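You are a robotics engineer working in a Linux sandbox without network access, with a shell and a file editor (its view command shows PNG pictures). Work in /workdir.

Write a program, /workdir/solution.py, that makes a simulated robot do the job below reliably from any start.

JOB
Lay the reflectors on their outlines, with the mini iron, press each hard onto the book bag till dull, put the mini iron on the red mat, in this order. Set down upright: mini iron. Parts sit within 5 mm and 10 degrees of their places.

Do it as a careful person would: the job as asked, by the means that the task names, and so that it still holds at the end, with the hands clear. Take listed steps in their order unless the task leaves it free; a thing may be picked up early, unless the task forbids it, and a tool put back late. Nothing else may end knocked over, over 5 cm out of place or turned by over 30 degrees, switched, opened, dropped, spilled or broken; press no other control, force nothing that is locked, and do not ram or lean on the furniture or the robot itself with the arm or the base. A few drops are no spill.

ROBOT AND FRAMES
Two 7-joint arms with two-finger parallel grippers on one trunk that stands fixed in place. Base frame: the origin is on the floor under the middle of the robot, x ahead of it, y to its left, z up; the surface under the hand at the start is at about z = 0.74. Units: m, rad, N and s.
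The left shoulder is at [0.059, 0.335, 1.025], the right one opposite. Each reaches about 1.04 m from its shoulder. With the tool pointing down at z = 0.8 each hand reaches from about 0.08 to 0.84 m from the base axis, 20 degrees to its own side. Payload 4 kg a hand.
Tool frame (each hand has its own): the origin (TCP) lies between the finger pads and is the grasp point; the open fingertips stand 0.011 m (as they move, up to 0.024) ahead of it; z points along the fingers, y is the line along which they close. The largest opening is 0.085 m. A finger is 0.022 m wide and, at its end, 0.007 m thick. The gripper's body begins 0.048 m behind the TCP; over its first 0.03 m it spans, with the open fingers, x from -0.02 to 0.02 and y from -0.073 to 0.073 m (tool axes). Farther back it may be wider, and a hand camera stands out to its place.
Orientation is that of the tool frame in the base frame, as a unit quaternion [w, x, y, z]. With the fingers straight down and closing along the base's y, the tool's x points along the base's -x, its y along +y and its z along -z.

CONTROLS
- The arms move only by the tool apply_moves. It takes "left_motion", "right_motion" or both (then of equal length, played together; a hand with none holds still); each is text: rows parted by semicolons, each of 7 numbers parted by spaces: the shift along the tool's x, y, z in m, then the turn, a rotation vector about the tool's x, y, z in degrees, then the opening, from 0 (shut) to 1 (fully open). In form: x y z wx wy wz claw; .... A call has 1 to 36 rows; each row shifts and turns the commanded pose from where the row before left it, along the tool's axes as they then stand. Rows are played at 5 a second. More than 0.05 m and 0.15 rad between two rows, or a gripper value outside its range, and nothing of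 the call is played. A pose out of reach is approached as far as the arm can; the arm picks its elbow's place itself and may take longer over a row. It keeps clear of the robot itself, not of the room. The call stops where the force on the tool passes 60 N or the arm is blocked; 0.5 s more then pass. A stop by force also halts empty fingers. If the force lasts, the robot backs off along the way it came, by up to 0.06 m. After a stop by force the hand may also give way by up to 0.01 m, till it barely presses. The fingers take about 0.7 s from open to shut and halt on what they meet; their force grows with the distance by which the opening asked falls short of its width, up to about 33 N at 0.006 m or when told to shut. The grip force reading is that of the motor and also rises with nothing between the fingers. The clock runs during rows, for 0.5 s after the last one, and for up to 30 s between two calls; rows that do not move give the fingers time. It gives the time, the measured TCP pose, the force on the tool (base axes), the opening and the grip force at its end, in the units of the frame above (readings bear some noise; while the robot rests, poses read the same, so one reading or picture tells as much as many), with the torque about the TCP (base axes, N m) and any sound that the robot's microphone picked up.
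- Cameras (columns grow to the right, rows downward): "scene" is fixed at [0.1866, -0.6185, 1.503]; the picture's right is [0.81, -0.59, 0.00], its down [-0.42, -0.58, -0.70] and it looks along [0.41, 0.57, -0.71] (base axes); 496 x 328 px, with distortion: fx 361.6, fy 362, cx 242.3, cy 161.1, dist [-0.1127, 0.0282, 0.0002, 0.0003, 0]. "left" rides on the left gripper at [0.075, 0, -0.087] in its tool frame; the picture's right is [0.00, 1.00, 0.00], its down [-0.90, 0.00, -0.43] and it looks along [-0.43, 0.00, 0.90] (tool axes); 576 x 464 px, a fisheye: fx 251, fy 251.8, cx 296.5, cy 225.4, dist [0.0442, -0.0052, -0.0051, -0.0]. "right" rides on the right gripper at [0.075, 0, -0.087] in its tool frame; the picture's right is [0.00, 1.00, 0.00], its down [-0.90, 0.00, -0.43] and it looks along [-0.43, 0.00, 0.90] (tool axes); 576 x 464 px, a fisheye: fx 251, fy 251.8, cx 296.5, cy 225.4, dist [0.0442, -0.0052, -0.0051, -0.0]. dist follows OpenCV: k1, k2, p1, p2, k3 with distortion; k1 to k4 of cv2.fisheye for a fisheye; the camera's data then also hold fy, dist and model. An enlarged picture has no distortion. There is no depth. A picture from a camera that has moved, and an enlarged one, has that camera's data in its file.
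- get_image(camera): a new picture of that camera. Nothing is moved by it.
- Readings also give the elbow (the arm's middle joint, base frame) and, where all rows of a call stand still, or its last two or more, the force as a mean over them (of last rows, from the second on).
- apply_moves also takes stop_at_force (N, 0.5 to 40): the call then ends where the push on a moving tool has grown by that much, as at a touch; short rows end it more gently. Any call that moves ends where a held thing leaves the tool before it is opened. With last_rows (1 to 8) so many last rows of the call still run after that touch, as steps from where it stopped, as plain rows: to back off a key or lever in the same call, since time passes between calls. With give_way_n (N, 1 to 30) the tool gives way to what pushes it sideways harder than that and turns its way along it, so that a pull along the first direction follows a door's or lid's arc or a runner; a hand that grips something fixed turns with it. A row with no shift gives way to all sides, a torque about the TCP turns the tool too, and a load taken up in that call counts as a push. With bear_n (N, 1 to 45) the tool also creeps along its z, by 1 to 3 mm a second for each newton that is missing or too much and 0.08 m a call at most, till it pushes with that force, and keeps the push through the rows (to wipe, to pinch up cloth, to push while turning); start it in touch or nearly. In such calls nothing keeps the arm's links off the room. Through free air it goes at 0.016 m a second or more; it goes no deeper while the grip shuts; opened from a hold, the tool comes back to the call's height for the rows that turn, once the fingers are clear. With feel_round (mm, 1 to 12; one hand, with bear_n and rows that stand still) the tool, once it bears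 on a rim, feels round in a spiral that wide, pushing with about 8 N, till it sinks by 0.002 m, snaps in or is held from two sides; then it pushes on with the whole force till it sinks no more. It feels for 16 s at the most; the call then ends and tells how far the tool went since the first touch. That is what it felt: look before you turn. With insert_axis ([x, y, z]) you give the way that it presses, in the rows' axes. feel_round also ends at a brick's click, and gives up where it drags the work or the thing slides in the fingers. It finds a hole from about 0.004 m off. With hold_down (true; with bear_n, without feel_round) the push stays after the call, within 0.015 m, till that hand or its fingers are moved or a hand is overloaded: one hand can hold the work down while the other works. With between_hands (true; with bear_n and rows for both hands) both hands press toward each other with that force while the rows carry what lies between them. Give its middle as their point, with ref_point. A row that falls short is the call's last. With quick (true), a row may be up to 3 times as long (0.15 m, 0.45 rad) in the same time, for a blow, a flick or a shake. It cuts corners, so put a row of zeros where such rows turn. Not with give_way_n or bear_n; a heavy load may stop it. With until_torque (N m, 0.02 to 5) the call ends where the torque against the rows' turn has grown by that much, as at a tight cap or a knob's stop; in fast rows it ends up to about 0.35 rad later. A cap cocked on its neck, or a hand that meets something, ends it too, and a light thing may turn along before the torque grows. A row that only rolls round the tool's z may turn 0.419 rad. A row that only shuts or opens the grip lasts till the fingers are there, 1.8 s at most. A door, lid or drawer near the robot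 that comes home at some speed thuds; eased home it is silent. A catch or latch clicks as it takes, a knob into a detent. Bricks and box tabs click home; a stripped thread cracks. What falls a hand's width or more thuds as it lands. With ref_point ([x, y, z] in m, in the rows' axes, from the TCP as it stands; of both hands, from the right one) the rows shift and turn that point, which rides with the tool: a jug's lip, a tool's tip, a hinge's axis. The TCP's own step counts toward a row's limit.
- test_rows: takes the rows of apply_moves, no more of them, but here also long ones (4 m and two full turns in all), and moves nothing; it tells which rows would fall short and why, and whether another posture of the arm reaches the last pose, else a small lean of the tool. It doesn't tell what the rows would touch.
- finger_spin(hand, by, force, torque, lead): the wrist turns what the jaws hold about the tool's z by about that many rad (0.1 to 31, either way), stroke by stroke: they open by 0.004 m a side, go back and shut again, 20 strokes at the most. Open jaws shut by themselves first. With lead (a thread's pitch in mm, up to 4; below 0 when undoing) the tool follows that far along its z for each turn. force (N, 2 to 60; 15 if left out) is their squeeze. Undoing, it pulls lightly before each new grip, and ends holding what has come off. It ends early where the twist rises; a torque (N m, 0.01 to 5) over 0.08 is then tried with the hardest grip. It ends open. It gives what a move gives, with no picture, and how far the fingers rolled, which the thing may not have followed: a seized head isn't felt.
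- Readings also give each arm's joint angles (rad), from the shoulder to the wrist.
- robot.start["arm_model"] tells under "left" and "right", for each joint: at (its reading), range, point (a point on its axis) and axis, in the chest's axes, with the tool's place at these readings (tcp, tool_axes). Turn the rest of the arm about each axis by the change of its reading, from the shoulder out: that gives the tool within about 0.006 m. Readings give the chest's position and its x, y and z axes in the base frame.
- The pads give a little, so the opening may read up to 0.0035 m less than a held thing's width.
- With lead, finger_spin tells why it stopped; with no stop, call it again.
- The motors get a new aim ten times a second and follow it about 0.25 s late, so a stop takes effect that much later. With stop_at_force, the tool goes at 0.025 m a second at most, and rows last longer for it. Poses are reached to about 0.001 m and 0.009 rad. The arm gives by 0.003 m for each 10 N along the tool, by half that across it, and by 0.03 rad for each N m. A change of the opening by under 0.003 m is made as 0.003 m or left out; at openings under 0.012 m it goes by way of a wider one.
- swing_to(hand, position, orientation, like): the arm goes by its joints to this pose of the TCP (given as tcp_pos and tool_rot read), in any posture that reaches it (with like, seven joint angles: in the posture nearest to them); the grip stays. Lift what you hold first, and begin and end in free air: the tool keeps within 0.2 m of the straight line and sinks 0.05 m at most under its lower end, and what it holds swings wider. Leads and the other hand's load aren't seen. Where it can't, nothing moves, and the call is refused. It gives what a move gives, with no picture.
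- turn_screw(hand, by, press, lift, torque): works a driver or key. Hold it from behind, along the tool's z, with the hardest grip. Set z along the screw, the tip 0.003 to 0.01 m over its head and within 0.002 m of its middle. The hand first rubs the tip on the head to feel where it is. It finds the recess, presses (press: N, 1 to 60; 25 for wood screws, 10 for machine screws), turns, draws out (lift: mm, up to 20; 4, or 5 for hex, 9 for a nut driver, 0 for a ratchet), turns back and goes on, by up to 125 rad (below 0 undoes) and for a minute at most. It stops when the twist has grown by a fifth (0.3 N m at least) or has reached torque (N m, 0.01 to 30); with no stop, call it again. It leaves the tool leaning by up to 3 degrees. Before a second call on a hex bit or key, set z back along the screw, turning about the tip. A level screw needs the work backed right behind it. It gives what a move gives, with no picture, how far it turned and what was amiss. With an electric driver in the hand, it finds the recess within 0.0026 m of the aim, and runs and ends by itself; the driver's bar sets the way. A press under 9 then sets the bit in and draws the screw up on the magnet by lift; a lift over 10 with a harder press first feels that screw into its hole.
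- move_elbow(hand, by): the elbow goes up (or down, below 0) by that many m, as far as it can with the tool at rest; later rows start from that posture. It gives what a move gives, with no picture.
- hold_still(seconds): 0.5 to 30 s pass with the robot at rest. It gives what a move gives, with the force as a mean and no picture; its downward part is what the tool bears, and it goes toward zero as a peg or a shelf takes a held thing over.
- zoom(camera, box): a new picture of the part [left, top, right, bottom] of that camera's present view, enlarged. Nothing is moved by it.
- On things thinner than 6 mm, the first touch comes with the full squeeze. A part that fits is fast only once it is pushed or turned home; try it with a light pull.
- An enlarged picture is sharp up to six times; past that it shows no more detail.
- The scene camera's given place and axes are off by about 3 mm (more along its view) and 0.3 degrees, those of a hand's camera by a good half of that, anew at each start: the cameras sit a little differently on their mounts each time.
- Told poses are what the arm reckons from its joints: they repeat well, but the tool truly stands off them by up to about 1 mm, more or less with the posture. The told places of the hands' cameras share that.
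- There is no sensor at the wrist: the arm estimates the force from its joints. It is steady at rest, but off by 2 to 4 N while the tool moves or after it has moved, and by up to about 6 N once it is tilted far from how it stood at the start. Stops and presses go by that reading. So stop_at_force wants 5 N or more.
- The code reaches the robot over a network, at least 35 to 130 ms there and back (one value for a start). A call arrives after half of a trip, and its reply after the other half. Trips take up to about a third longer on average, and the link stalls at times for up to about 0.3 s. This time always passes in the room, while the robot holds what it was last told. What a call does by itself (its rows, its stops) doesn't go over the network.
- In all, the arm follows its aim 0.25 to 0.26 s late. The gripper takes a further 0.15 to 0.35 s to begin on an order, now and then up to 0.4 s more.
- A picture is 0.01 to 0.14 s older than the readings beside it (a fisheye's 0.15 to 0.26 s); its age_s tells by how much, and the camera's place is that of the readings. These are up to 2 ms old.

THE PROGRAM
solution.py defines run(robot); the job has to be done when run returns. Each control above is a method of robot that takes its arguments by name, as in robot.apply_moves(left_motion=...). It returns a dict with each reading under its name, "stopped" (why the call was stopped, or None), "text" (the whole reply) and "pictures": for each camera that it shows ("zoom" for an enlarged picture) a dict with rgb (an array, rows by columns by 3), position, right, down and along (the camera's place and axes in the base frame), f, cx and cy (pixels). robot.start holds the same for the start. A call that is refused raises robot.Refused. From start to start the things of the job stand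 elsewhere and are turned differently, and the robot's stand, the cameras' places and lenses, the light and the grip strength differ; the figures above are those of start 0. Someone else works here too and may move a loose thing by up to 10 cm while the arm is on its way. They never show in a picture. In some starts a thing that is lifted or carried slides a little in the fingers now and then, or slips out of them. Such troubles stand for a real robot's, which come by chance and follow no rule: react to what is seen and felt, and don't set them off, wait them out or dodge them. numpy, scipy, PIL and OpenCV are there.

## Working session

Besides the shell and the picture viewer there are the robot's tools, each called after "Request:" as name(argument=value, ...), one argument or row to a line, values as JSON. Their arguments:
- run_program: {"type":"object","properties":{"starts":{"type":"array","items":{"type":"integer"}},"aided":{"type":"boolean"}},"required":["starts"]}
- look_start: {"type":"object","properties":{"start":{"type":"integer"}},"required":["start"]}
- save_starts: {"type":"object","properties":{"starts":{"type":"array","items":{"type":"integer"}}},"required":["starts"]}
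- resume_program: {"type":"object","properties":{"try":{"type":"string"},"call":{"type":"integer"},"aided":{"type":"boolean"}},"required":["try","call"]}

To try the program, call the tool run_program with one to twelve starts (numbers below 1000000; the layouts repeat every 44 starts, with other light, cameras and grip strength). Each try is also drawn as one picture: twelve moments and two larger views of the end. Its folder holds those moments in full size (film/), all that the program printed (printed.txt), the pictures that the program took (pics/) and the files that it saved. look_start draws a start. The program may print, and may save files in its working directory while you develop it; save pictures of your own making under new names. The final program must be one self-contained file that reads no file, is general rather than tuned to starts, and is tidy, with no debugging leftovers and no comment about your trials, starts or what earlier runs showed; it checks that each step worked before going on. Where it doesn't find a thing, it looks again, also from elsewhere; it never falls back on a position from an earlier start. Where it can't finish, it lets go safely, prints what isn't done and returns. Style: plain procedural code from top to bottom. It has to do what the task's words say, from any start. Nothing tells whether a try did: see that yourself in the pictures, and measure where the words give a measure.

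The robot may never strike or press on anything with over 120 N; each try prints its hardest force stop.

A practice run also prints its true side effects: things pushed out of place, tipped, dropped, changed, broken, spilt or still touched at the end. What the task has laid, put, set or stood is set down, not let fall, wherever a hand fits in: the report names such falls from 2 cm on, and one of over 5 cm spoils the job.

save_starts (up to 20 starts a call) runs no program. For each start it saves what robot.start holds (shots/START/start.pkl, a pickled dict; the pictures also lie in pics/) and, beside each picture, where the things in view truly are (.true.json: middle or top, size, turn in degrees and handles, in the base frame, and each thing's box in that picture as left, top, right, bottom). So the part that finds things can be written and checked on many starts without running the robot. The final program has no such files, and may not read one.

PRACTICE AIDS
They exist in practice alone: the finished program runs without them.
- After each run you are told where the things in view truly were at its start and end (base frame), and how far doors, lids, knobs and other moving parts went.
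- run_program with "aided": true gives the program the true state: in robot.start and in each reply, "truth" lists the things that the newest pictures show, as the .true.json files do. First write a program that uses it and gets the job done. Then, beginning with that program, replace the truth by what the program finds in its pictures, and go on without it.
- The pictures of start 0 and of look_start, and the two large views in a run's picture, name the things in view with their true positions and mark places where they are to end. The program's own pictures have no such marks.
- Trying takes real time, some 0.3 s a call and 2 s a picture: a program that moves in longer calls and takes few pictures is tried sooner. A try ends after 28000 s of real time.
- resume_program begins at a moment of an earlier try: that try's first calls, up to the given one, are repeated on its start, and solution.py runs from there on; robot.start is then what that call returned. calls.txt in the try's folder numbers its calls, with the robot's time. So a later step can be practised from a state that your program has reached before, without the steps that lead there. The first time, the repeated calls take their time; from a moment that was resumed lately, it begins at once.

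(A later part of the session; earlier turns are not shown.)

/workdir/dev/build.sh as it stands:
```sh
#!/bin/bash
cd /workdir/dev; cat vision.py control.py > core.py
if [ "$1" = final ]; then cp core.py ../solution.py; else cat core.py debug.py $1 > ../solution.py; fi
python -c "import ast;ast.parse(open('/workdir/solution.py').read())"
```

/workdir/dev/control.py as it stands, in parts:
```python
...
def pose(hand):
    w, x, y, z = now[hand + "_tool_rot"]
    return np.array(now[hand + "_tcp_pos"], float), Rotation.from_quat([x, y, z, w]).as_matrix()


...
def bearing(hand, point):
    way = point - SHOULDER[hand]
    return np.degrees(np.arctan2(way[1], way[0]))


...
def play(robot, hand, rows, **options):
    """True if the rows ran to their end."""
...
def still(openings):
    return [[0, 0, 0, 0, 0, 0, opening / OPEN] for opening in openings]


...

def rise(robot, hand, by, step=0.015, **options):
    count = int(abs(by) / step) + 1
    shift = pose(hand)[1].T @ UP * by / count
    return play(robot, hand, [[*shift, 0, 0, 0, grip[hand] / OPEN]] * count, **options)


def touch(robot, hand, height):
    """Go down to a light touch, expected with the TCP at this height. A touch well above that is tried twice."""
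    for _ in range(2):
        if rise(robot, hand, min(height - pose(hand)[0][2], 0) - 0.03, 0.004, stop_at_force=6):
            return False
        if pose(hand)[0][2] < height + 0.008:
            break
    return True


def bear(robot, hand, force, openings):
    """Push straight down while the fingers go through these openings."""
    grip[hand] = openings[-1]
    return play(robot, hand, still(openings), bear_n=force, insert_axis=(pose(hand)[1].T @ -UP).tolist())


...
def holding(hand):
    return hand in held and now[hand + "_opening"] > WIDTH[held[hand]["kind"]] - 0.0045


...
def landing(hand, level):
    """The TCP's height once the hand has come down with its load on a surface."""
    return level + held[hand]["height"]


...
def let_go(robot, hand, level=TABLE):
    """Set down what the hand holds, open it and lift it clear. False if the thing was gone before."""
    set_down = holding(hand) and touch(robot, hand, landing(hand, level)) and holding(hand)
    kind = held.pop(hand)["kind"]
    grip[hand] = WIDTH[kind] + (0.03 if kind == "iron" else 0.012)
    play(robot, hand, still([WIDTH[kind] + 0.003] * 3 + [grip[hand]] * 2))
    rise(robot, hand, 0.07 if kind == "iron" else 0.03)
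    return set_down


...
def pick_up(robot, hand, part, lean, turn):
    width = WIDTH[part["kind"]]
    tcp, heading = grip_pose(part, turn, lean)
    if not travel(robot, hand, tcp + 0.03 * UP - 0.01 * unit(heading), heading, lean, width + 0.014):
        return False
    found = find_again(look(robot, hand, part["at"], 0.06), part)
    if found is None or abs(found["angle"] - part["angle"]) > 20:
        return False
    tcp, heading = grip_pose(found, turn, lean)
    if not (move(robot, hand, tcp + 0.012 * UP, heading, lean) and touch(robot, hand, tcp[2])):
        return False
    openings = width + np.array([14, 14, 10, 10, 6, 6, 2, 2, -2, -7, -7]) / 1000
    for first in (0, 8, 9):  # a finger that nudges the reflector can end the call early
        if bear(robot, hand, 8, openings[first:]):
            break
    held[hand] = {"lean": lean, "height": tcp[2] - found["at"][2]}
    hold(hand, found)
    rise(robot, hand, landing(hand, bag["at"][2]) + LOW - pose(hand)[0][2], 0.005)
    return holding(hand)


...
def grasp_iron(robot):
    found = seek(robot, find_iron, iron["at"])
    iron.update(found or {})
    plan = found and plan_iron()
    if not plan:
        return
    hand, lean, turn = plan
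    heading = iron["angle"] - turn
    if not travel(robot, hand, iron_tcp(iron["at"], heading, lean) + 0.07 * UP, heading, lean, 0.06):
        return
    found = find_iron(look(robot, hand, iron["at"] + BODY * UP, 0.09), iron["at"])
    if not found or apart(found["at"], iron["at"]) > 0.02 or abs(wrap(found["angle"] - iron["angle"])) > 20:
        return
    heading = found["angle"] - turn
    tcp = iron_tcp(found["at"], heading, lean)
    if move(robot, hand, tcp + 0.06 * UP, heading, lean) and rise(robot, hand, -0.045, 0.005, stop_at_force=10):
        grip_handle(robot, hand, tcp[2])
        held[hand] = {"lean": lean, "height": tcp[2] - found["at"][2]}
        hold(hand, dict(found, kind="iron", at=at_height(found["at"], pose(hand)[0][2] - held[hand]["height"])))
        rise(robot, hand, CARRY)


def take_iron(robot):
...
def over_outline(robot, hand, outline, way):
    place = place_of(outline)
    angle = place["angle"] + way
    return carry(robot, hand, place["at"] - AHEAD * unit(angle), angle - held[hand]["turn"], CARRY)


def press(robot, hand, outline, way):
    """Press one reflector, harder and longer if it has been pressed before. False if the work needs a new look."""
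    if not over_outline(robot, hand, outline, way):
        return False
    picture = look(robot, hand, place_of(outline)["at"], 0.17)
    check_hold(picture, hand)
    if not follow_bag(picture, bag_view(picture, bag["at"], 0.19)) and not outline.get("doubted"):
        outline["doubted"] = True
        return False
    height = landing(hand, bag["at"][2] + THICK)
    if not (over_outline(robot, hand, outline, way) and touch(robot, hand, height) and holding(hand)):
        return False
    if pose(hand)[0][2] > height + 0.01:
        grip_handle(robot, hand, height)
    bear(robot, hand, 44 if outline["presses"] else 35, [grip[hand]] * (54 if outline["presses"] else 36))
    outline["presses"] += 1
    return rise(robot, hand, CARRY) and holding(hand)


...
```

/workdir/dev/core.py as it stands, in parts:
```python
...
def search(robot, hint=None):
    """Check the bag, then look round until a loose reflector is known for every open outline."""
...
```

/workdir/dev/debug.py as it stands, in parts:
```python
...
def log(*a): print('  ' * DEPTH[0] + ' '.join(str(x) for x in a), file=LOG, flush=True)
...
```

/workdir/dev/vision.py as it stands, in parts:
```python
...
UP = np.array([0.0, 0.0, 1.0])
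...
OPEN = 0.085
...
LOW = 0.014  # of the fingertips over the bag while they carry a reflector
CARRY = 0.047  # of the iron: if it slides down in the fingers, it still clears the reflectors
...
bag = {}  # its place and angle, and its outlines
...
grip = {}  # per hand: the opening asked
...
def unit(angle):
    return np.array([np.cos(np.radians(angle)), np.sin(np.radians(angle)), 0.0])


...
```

View /workdir/dev/a.png

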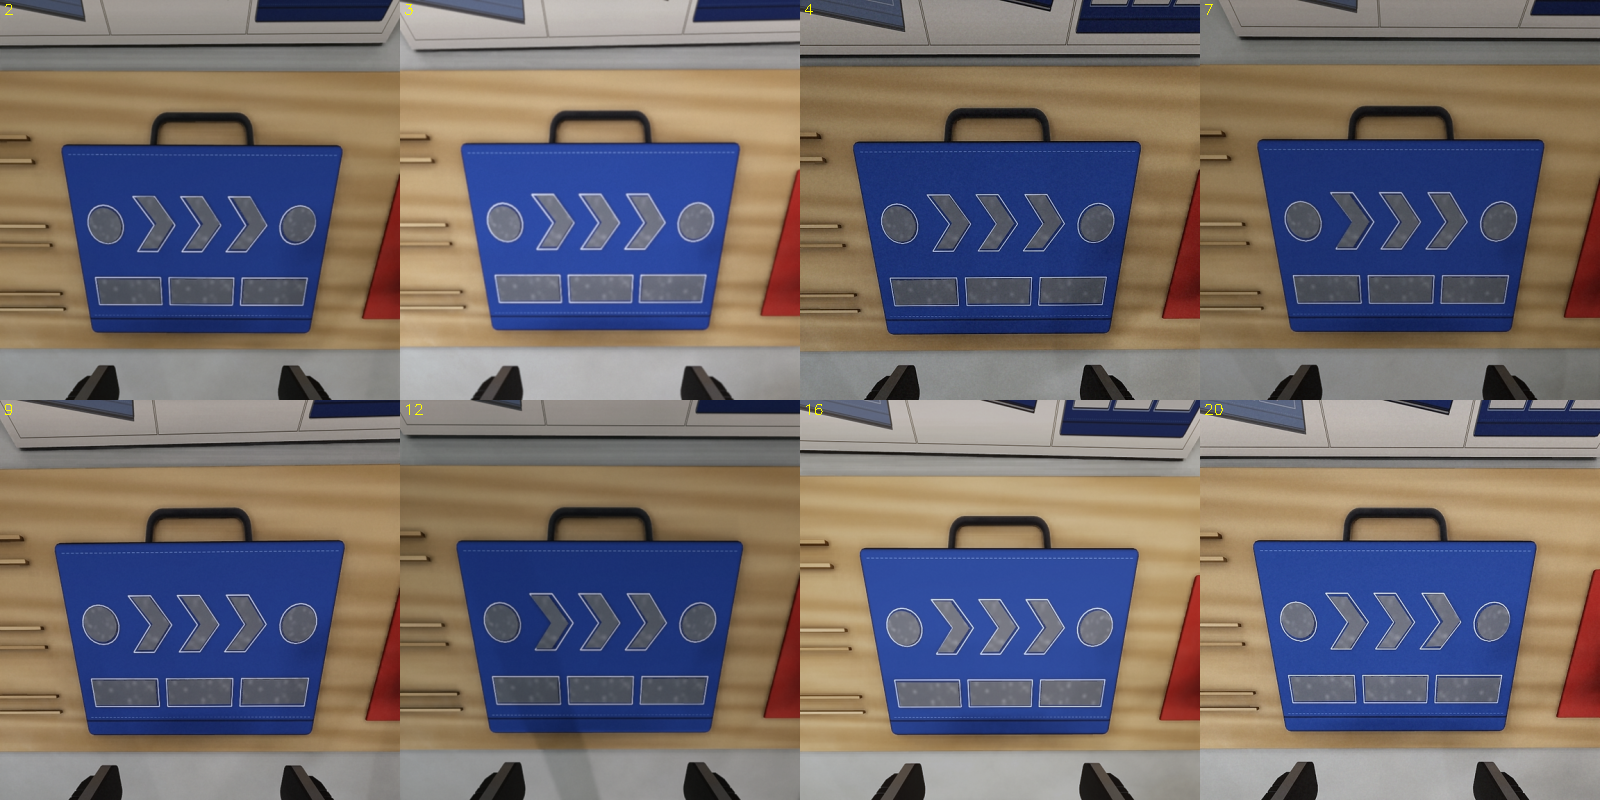

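```bash
cd /workdir/dev; cat > ev2.py <<'E'
import sys,glob,re,numpy as np
np.set_printoptions(precision=1,suppress=True,linewidth=220,sign=' ',floatmode='fixed')
V=lambda s:np.array([float(x) for x in re.findall(r'-?\d+\.?\d*',s)])
for d in sorted(glob.glob(f'/workdir/runs/{sys.argv[1]}_start*'),key=lambda d:int(d.split('start')[-1])):
    T=open(d+'/log.txt').read();out=[]
    fin={}
    for m in re.finditer(r'< judge <\w+ \[(.*?)\] .*?<O (\w+) \[(.*?)\] (\w+) t\d+ p(\d+) miss ([\d.]+)',T): fin[m[2],round(V(m[3])[1]/0.02)]=m
    for b in T.split('> lay ')[1:]:
        b=b.split('< lay')[0];h=re.search(r'\[(left|right), (-?\d+), (\d+), (\d+)\]',b)
        c=re.search(r'< check_hold None <(\w+) \[(.*?)\].*?\(\[(.*?)\], (\S+), (\d+)',b);j=re.search(r'< judge <\w+ \[(.*?)\] .*?<O \w+ \[(.*?)\] (\w+) t\d+ p\d+ miss ([\d.]+).*?\(\[(.*?)\]',b)
        f=re.search(r'< follow_bag True <bag \[(.*?)\].*?\(\[(.*?)\]',b)
        if not(c and j and f): continue
        bias=V(f[1])-V(f[2])-[-0.017,0,0.009]
        e=(V(c[2])-V(c[3])-bias-[0,0,0.0012])*1000
        out.append(f"{c[1][0]}{h[1][0]}{int(h[2]):2d} tilt{c[5]} see{e} miss{j[4]} {(V(j[1])[:2]-V(j[2]))*1000}")
    print(d[-7:]);print('  '+'\n  '.join(o for o in out))
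E
python ev2.py 016 | sed 's/  */ /g' | awk '/^ /{printf "%s |",$0; if(++n%3==0)print ""; next}{print ""; print; n=0}'
python - <<'E'
import glob,re,numpy as np
V=lambda s:np.array([float(x) for x in re.findall(r'-?\d+\.?\d*',s)])
rows=[]
for d in sorted(glob.glob('/workdir/runs/016_start*')):
    L=open(d+'/log.txt').read().split('\n')
    for i,l in enumerate(L):
        if "'bear_n': 35" in l and 'blocked' not in l and 'stop_at' in L[i-1]:
            a,b,c=[V(re.search(r'right \[(.*?)\]',x)[1]) for x in L[i-1:i+2]]
            r=a[:2]-[0.06,-0.332];u=r/np.linalg.norm(r);s=(b-a)[:2]
            rows.append([np.linalg.norm(r)*1000,s@u*1000,np.cross(u,s)*1000,47-(c-a)[2]*1000])
rows=np.array(sorted(rows));print();print(np.round([r.mean(0) for r in np.array_split(rows,7)],1), rows[:,2].std())
E
for s in 2 9 12 20; do grep "< judge" ../runs/016_start$s/log.txt | tail -16 | sed 's/.*<O \(\w\).*miss \([0-9.]*\).*/\1\2/' | tr '\n' ' '; echo; done
```

```text
_start2
 cl 0 tilt0 see[-1.2 -0.2 -1.2] miss2.4 [ 2.1 -1.7] | cl 0 tilt0 see[-1.2 -0.3 -1.8] miss2.3 [ 1.6 -1.1] | cl 0 tilt0 see[-1.2 -1.2 -1.1] miss2.4 [ 1.9 -1.0] |
 dl 0 tilt0 see[-2.1 -0.5 -1.0] miss1.2 [ 0.5 -0.7] | dl 0 tilt0 see[-0.6 -1.3 -0.1] miss1.7 [-1.5 -0.6] | bl 0 tilt4 see[-1.7 -0.2 2.2] miss0.3 [ 0.5 0.0] |
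 bl 0 tilt4 see[-1.5 -0.7 1.6] miss0.4 [ 0.8 -0.3] | bl 0 tilt0 see[-1.0 -0.3 0.2] miss2.4 [ 0.4 -2.1] |
_start3
 cl 5 tilt1 see[-0.2 -0.3 -0.3] miss0.4 [-0.8 0.3] | cl 0 tilt0 see[-0.3 0.2 -1.3] miss2.1 [ 1.6 -1.3] | cl 0 tilt0 see[-0.1 0.1 -1.2] miss2.1 [ 1.2 -1.4] |
 dr 0 tilt0 see[-0.5 0.9 -0.9] miss0.4 [ 0.4 0.2] | dl 0 tilt0 see[ 0.5 -0.6 0.8] miss1.7 [-1.1 0.6] | bl 0 tilt0 see[-0.5 0.3 -0.3] miss2.3 [ 1.5 1.8] |
 bl 0 tilt0 see[-0.7 -0.3 -0.7] miss2.3 [ 1.6 -1.5] | bl 0 tilt0 see[ 0.1 -0.3 0.2] miss2.4 [ 1.6 -1.4] |
_start4
 cr 0 tilt1 see[-1.1 -1.2 -1.5] miss2.3 [ 1.4 1.4] | cl 5 tilt0 see[-1.6 -0.9 -1.7] miss0.4 [ 0.5 -0.3] | cl 0 tilt0 see[-1.2 -0.5 -1.3] miss1.0 [ 1.1 -0.5] |
 dr 0 tilt1 see[ 0.1 0.3 -0.7] miss1.7 [-1.1 -1.2] | dl 0 tilt0 see[-1.4 -1.2 -0.8] miss0.2 [ 0.1 0.0] | bl 5 tilt0 see[-0.4 -0.8 -1.3] miss0.9 [ 1.2 -0.1] |
 bl 0 tilt0 see[-0.3 -1.0 -1.0] miss0.6 [ 0.6 0.7] | bl 0 tilt0 see[-0.6 -2.2 -1.1] miss0.3 [ 0.1 -0.2] |
_start7
 cl 5 tilt1 see[-1.9 0.3 -1.3] miss0.1 [-0.3 -0.1] | cl 0 tilt0 see[-1.4 0.4 -1.7] miss0.5 [-0.5 -0.3] | cl 0 tilt0 see[-1.4 -0.6 -0.8] miss0.2 [ 0.3 -0.4] |
 dr 0 tilt0 see[-0.8 1.2 -0.2] miss1.6 [-1.6 -1.3] | dl 0 tilt0 see[-1.8 0.2 -1.5] miss1.4 [ 1.1 -0.7] | bl 0 tilt0 see[-0.9 0.1 -0.1] miss0.5 [-0.3 0.9] |
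 bl 0 tilt0 see[-1.1 -0.4 -0.8] miss0.3 [ 0.1 0.3] | bl 0 tilt1 see[-0.6 -0.4 0.1] miss0.5 [ 0.2 0.3] |
_start9
 cl 0 tilt2 see[-1.8 -0.9 0.5] miss0.7 [-0.1 0.8] | cl 0 tilt0 see[-1.2 -0.1 -0.4] miss1.0 [ 0.7 -0.9] | cl 0 tilt0 see[-1.8 0.8 -1.4] miss0.6 [ 0.5 0.0] |
 dl10 tilt0 see[-1.9 -0.5 1.3] miss0.3 [ 0.1 -0.4] | dl 0 tilt0 see[-1.0 0.7 -0.4] miss0.5 [ 0.6 0.0] | bl 0 tilt0 see[-2.3 -0.3 0.6] miss1.9 [ 2.2 -0.8] |
 bl 0 tilt0 see[-2.2 -0.1 -0.0] miss0.9 [ 0.7 0.3] | bl 0 tilt0 see[-1.8 0.6 -0.2] miss0.5 [ 0.1 0.3] |
start12
 cl 0 tilt0 see[-1.4 0.0 -0.8] miss0.6 [ 0.1 -0.8] | cl 0 tilt0 see[-1.2 -0.4 -1.3] miss1.1 [ 0.1 -1.0] | cl 0 tilt0 see[-1.0 -0.2 -0.6] miss0.4 [ 0.3 0.0] |
 dl 5 tilt0 see[-0.4 -0.4 -0.2] miss0.7 [ 0.0 -0.3] | dl 0 tilt0 see[-0.9 -0.4 -0.2] miss0.2 [ 0.3 -0.2] | bl 0 tilt0 see[-0.9 -1.3 -0.3] miss0.9 [ 0.3 0.5] |
 bl 0 tilt0 see[-0.6 -1.3 -0.0] miss0.7 [ 0.9 0.1] | bl 0 tilt1 see[-1.5 -1.3 0.4] miss1.8 [ 2.1 1.1] |
start16
 cl20 tilt0 see[-1.1 -0.5 -1.2] miss0.5 [ 0.2 0.1] | cl10 tilt1 see[-1.1 -0.9 0.1] miss0.6 [ 0.8 -0.1] | cl 0 tilt0 see[-1.6 -0.9 -0.2] miss0.3 [ 0.1 0.5] |
 dr 5 tilt0 see[-1.0 -0.2 1.1] miss1.8 [-0.7 -1.0] | dl 0 tilt0 see[-0.8 -0.4 1.5] miss0.7 [-0.6 -0.1] | bl 5 tilt0 see[-1.2 -0.6 -0.2] miss0.8 [ 0.6 0.6] |
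 bl 0 tilt0 see[-1.5 -0.8 0.9] miss0.4 [ 0.2 -0.1] | bl 0 tilt0 see[-2.0 -0.7 -0.3] miss0.6 [-0.7 -0.2] |
start20
 cr15 tilt0 see[-1.3 1.7 1.1] miss1.6 [ 1.6 -1.1] | cl20 tilt0 see[-1.7 0.5 -1.2] miss0.7 [-0.6 0.2] | cl10 tilt0 see[-1.2 -0.1 -0.9] miss1.5 [-1.6 -0.2] |
 dr 0 tilt0 see[-0.3 1.0 1.2] miss1.9 [-1.2 -1.5] | dl 0 tilt0 see[-1.3 0.4 -0.8] miss1.0 [ 1.4 -0.4] | bl15 tilt0 see[-1.6 0.2 -1.7] miss0.2 [ 0.0 -0.1] |
 bl 0 tilt0 see[-1.6 0.4 -1.0] miss0.5 [ 0.7 -0.2] | bl 0 tilt0 see[-1.6 0.7 0.7] miss1.2 [ 1.1 -0.8] |
[[5.257e+02 2.200e+00 1.000e-01 2.030e+01]
 [5.716e+02 5.200e+00 5.000e-01 2.420e+01]
 [5.963e+02 5.200e+00 2.000e-01 2.490e+01]
 [6.235e+02 5.600e+00 2.000e-01 2.670e+01]
 [6.480e+02 6.600e+00 3.000e-01 2.830e+01]
 [6.750e+02 6.000e+00 4.000e-01 3.000e+01]
 [7.196e+02 6.800e+00 4.000e-01 3.260e+01]] 0.4559756749308725
c1.7 c2.1 c2.7 d1.5 d1.7 b1.6 b2.8 b0.5 c2.3 c2.8 c3.2 d1.9 d2.2 b2.1 b2.0 b0.3 
c0.8 c0.8 c0.5 d0.7 d1.0 b1.9 b2.5 b2.6 c2.1 c0.8 c0.5 d1.7 d1.4 b2.7 b2.8 b3.2 
c1.9 c1.8 c1.9 d1.3 d1.3 b1.6 b2.8 b2.5 c2.6 c2.0 c3.0 d1.7 d1.5 b0.3 b0.9 b0.9 
c1.8 c0.6 c1.4 d1.7 d1.7 b0.6 b1.6 b1.2 c2.1 c0.6 c1.9 d2.0 d2.0 b0.5 b1.8 b3.3 <stdin>:10: DeprecationWarning: Arrays of 2-dimensional vectors are deprecated. Use arrays of 3-dimensional vectors instead. (deprecated in NumPy 2.0)
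```

```bash
cd /workdir/dev; grep -n -B5 -A7 "  > grip_handle" ../runs/016_start12/log.txt | tail -14 | cut -c1-200
python - <<'E'
s=open('control.py').read()
def rep(a,b,n=1):
    global s
    assert s.count(a)==n,(a,s.count(a))
    s=s.replace(a,b)
rep('''def rise(robot, hand, by, step=0.015, **options):
    count = int(abs(by) / step) + 1
    shift = pose(hand)[1].T @ UP * by / count
    return play(robot, hand, [[*shift, 0, 0, 0, grip[hand] / OPEN]] * count, **options)
''','''def shift(robot, hand, by, step=0.015, **options):
    count = int(np.linalg.norm(by) / step) + 1
    return play(robot, hand, [[*(pose(hand)[1].T @ by / count), 0, 0, 0, grip[hand] / OPEN]] * count, **options)
''')
rep('rise(robot, hand, min(height - pose(hand)[0][2], 0) - 0.03, 0.004,','shift(robot, hand, (min(height - pose(hand)[0][2], 0) - 0.03) * UP, 0.004,')
rep('''def bear(robot, hand, force, openings):
    """Push straight down while the fingers go through these openings."""
    grip[hand] = openings[-1]
    return play(robot, hand, still(openings), bear_n=force, insert_axis=(pose(hand)[1].T @ -UP).tolist())
''','''def bear(robot, hand, force, way, openings):
    """Keep up a push while the fingers go through these openings."""
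    grip[hand] = openings[-1]
    axis = pose(hand)[1].T @ way / np.linalg.norm(way)
    return play(robot, hand, still(openings), bear_n=force, insert_axis=axis.tolist())
''')
rep('rise(robot, hand, 0.07 if kind == "iron" else 0.03)','shift(robot, hand, (0.07 if kind == "iron" else 0.03) * UP)')
rep('bear(robot, hand, 8, openings[first:])','bear(robot, hand, 8, -UP, openings[first:])')
rep('rise(robot, hand, landing(hand, bag["at"][2]) + LOW - pose(hand)[0][2], 0.005)','shift(robot, hand, (landing(hand, bag["at"][2]) + LOW + 0.004 - pose(hand)[0][2]) * UP, 0.005)')
rep('rise(robot, hand, -0.045, 0.005, stop_at_force=10)','shift(robot, hand, -0.045 * UP, 0.005, stop_at_force=10)')
rep('rise(robot, hand, CARRY)\n\n','shift(robot, hand, CARRY * UP)\n\n')
rep('''    bear(robot, hand, 44 if outline["presses"] else 35, [grip[hand]] * (54 if outline["presses"] else 36))
    outline["presses"] += 1
    return rise(robot, hand, CARRY) and holding(hand)
''','''    down = -UP - 0.2 * unit(bearing(hand, pose(hand)[0]))  # the arm gives outward under load, which would drag the iron
    for force in (44, 44) if outline["presses"] else (35,):
        bear(robot, hand, force, down, [grip[hand]] * 36)
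    outline["presses"] += 1
    return shift(robot, hand, -0.045 * down) and over_outline(robot, hand, outline, way)
''')
open('control.py','w').write(s)
E
grep -n "rise(" control.py; grep -n "shift" vision.py
```

```text
--
375-  < check_hold None <iron [ 0.5904 -0.0327  0.8087] 450.1 m0.00>[-0.0249  0.0008  0.0544]([0.59, -0.011, 0.841], 90.0, 2)
376-  < follow_bag True <bag [0.6401 0.0709 0.7623] 90.1 llllllll>[([0.656, 0.072, 0.756], -90.0, 0)]
377-  # 203 t=404.7 apply right [0.5889, -0.0282, 0.8671] o 0.0275 F [-1.1, 1.4, -6.3] q [ 0.   0.9 -0.6  1.3  0.2  0.9  1. ]  
378-  # 204 t=407.5 apply right [0.5887, -0.0271, 0.8348] o 0.0275 F [-1.9, 2.4, -4.7] q [ 0.   0.9 -0.6  1.4  0.2  0.8  1. ] {'stop_at_force': 6} stopped in row 11 (right hand): the force on the tool
379-  # 205 t=408.6 apply right [0.5886, -0.0268, 0.8347] o 0.0275 F [-1.4, 4.3, -4.4] q [ 0.   0.9 -0.6  1.4  0.2  0.8  1. ] {'stop_at_force': 6} stopped in row 3 (right hand): the force on the tool 
380:  > grip_handle [, right, 0.8229]
381-    # 206 t=409.9 apply right [0.5881, -0.0277, 0.8347] o 0.0422 F [-1.0, 3.6, -0.9] q [ 0.   0.9 -0.6  1.4  0.2  0.8  1. ]  
382-    # 207 t=411.6 apply right [0.5886, -0.0281, 0.8238] o 0.0422 F [-1.4, 3.6, -0.3] q [ 0.   0.9 -0.6  1.4  0.2  0.8  1. ] {'stop_at_force': 6} stopped in row 6 (right hand): the force on the too
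383-    # 208 t=413.4 apply right [0.589, -0.0278, 0.8253] o 0.0275 F [-2.2, 3.5, 2.2] q [ 0.   0.9 -0.6  1.4  0.2  0.8  1. ]  
384-  < grip_handle None 
385-  # 209 t=421.1 apply right [0.5913, -0.0262, 0.8252] o 0.0275 F [-7.8, -1.5, 35.6] q [ 0.   0.9 -0.6  1.4  0.2  0.8  1. ] {'bear_n': 35} 
386-  # 210 t=422.4 apply right [0.5888, -0.0279, 0.8481] o 0.0275 F [0.1, 2.2, -4.4] q [ 0.   0.9 -0.6  1.3  0.2  0.9  1. ]  
387-< press True 
330:    shifts = sorted(([x, y, 0] for x in (-0.007, 0, 0.007) for y in (-0.007, 0, 0.007)), key=np.linalg.norm)
331:    guesses = [(bag["at"] + shift, bag["angle"]) for shift in shifts]
```

```bash
cd /workdir/dev; sed -i 's/    shifts = sorted((\[x, y, 0\]/    nudges = sorted(([x, y, 0]/; s/guesses = \[(bag\["at"\] + shift, bag\["angle"\]) for shift in shifts\]/guesses = [(bag["at"] + nudge, bag["angle"]) for nudge in nudges]/' vision.py; grep -n "nudge" vision.py; ./build.sh
```

```text
330:    nudges = sorted(([x, y, 0] for x in (-0.007, 0, 0.007) for y in (-0.007, 0, 0.007)), key=np.linalg.norm)
331:    guesses = [(bag["at"] + nudge, bag["angle"]) for nudge in nudges]
```

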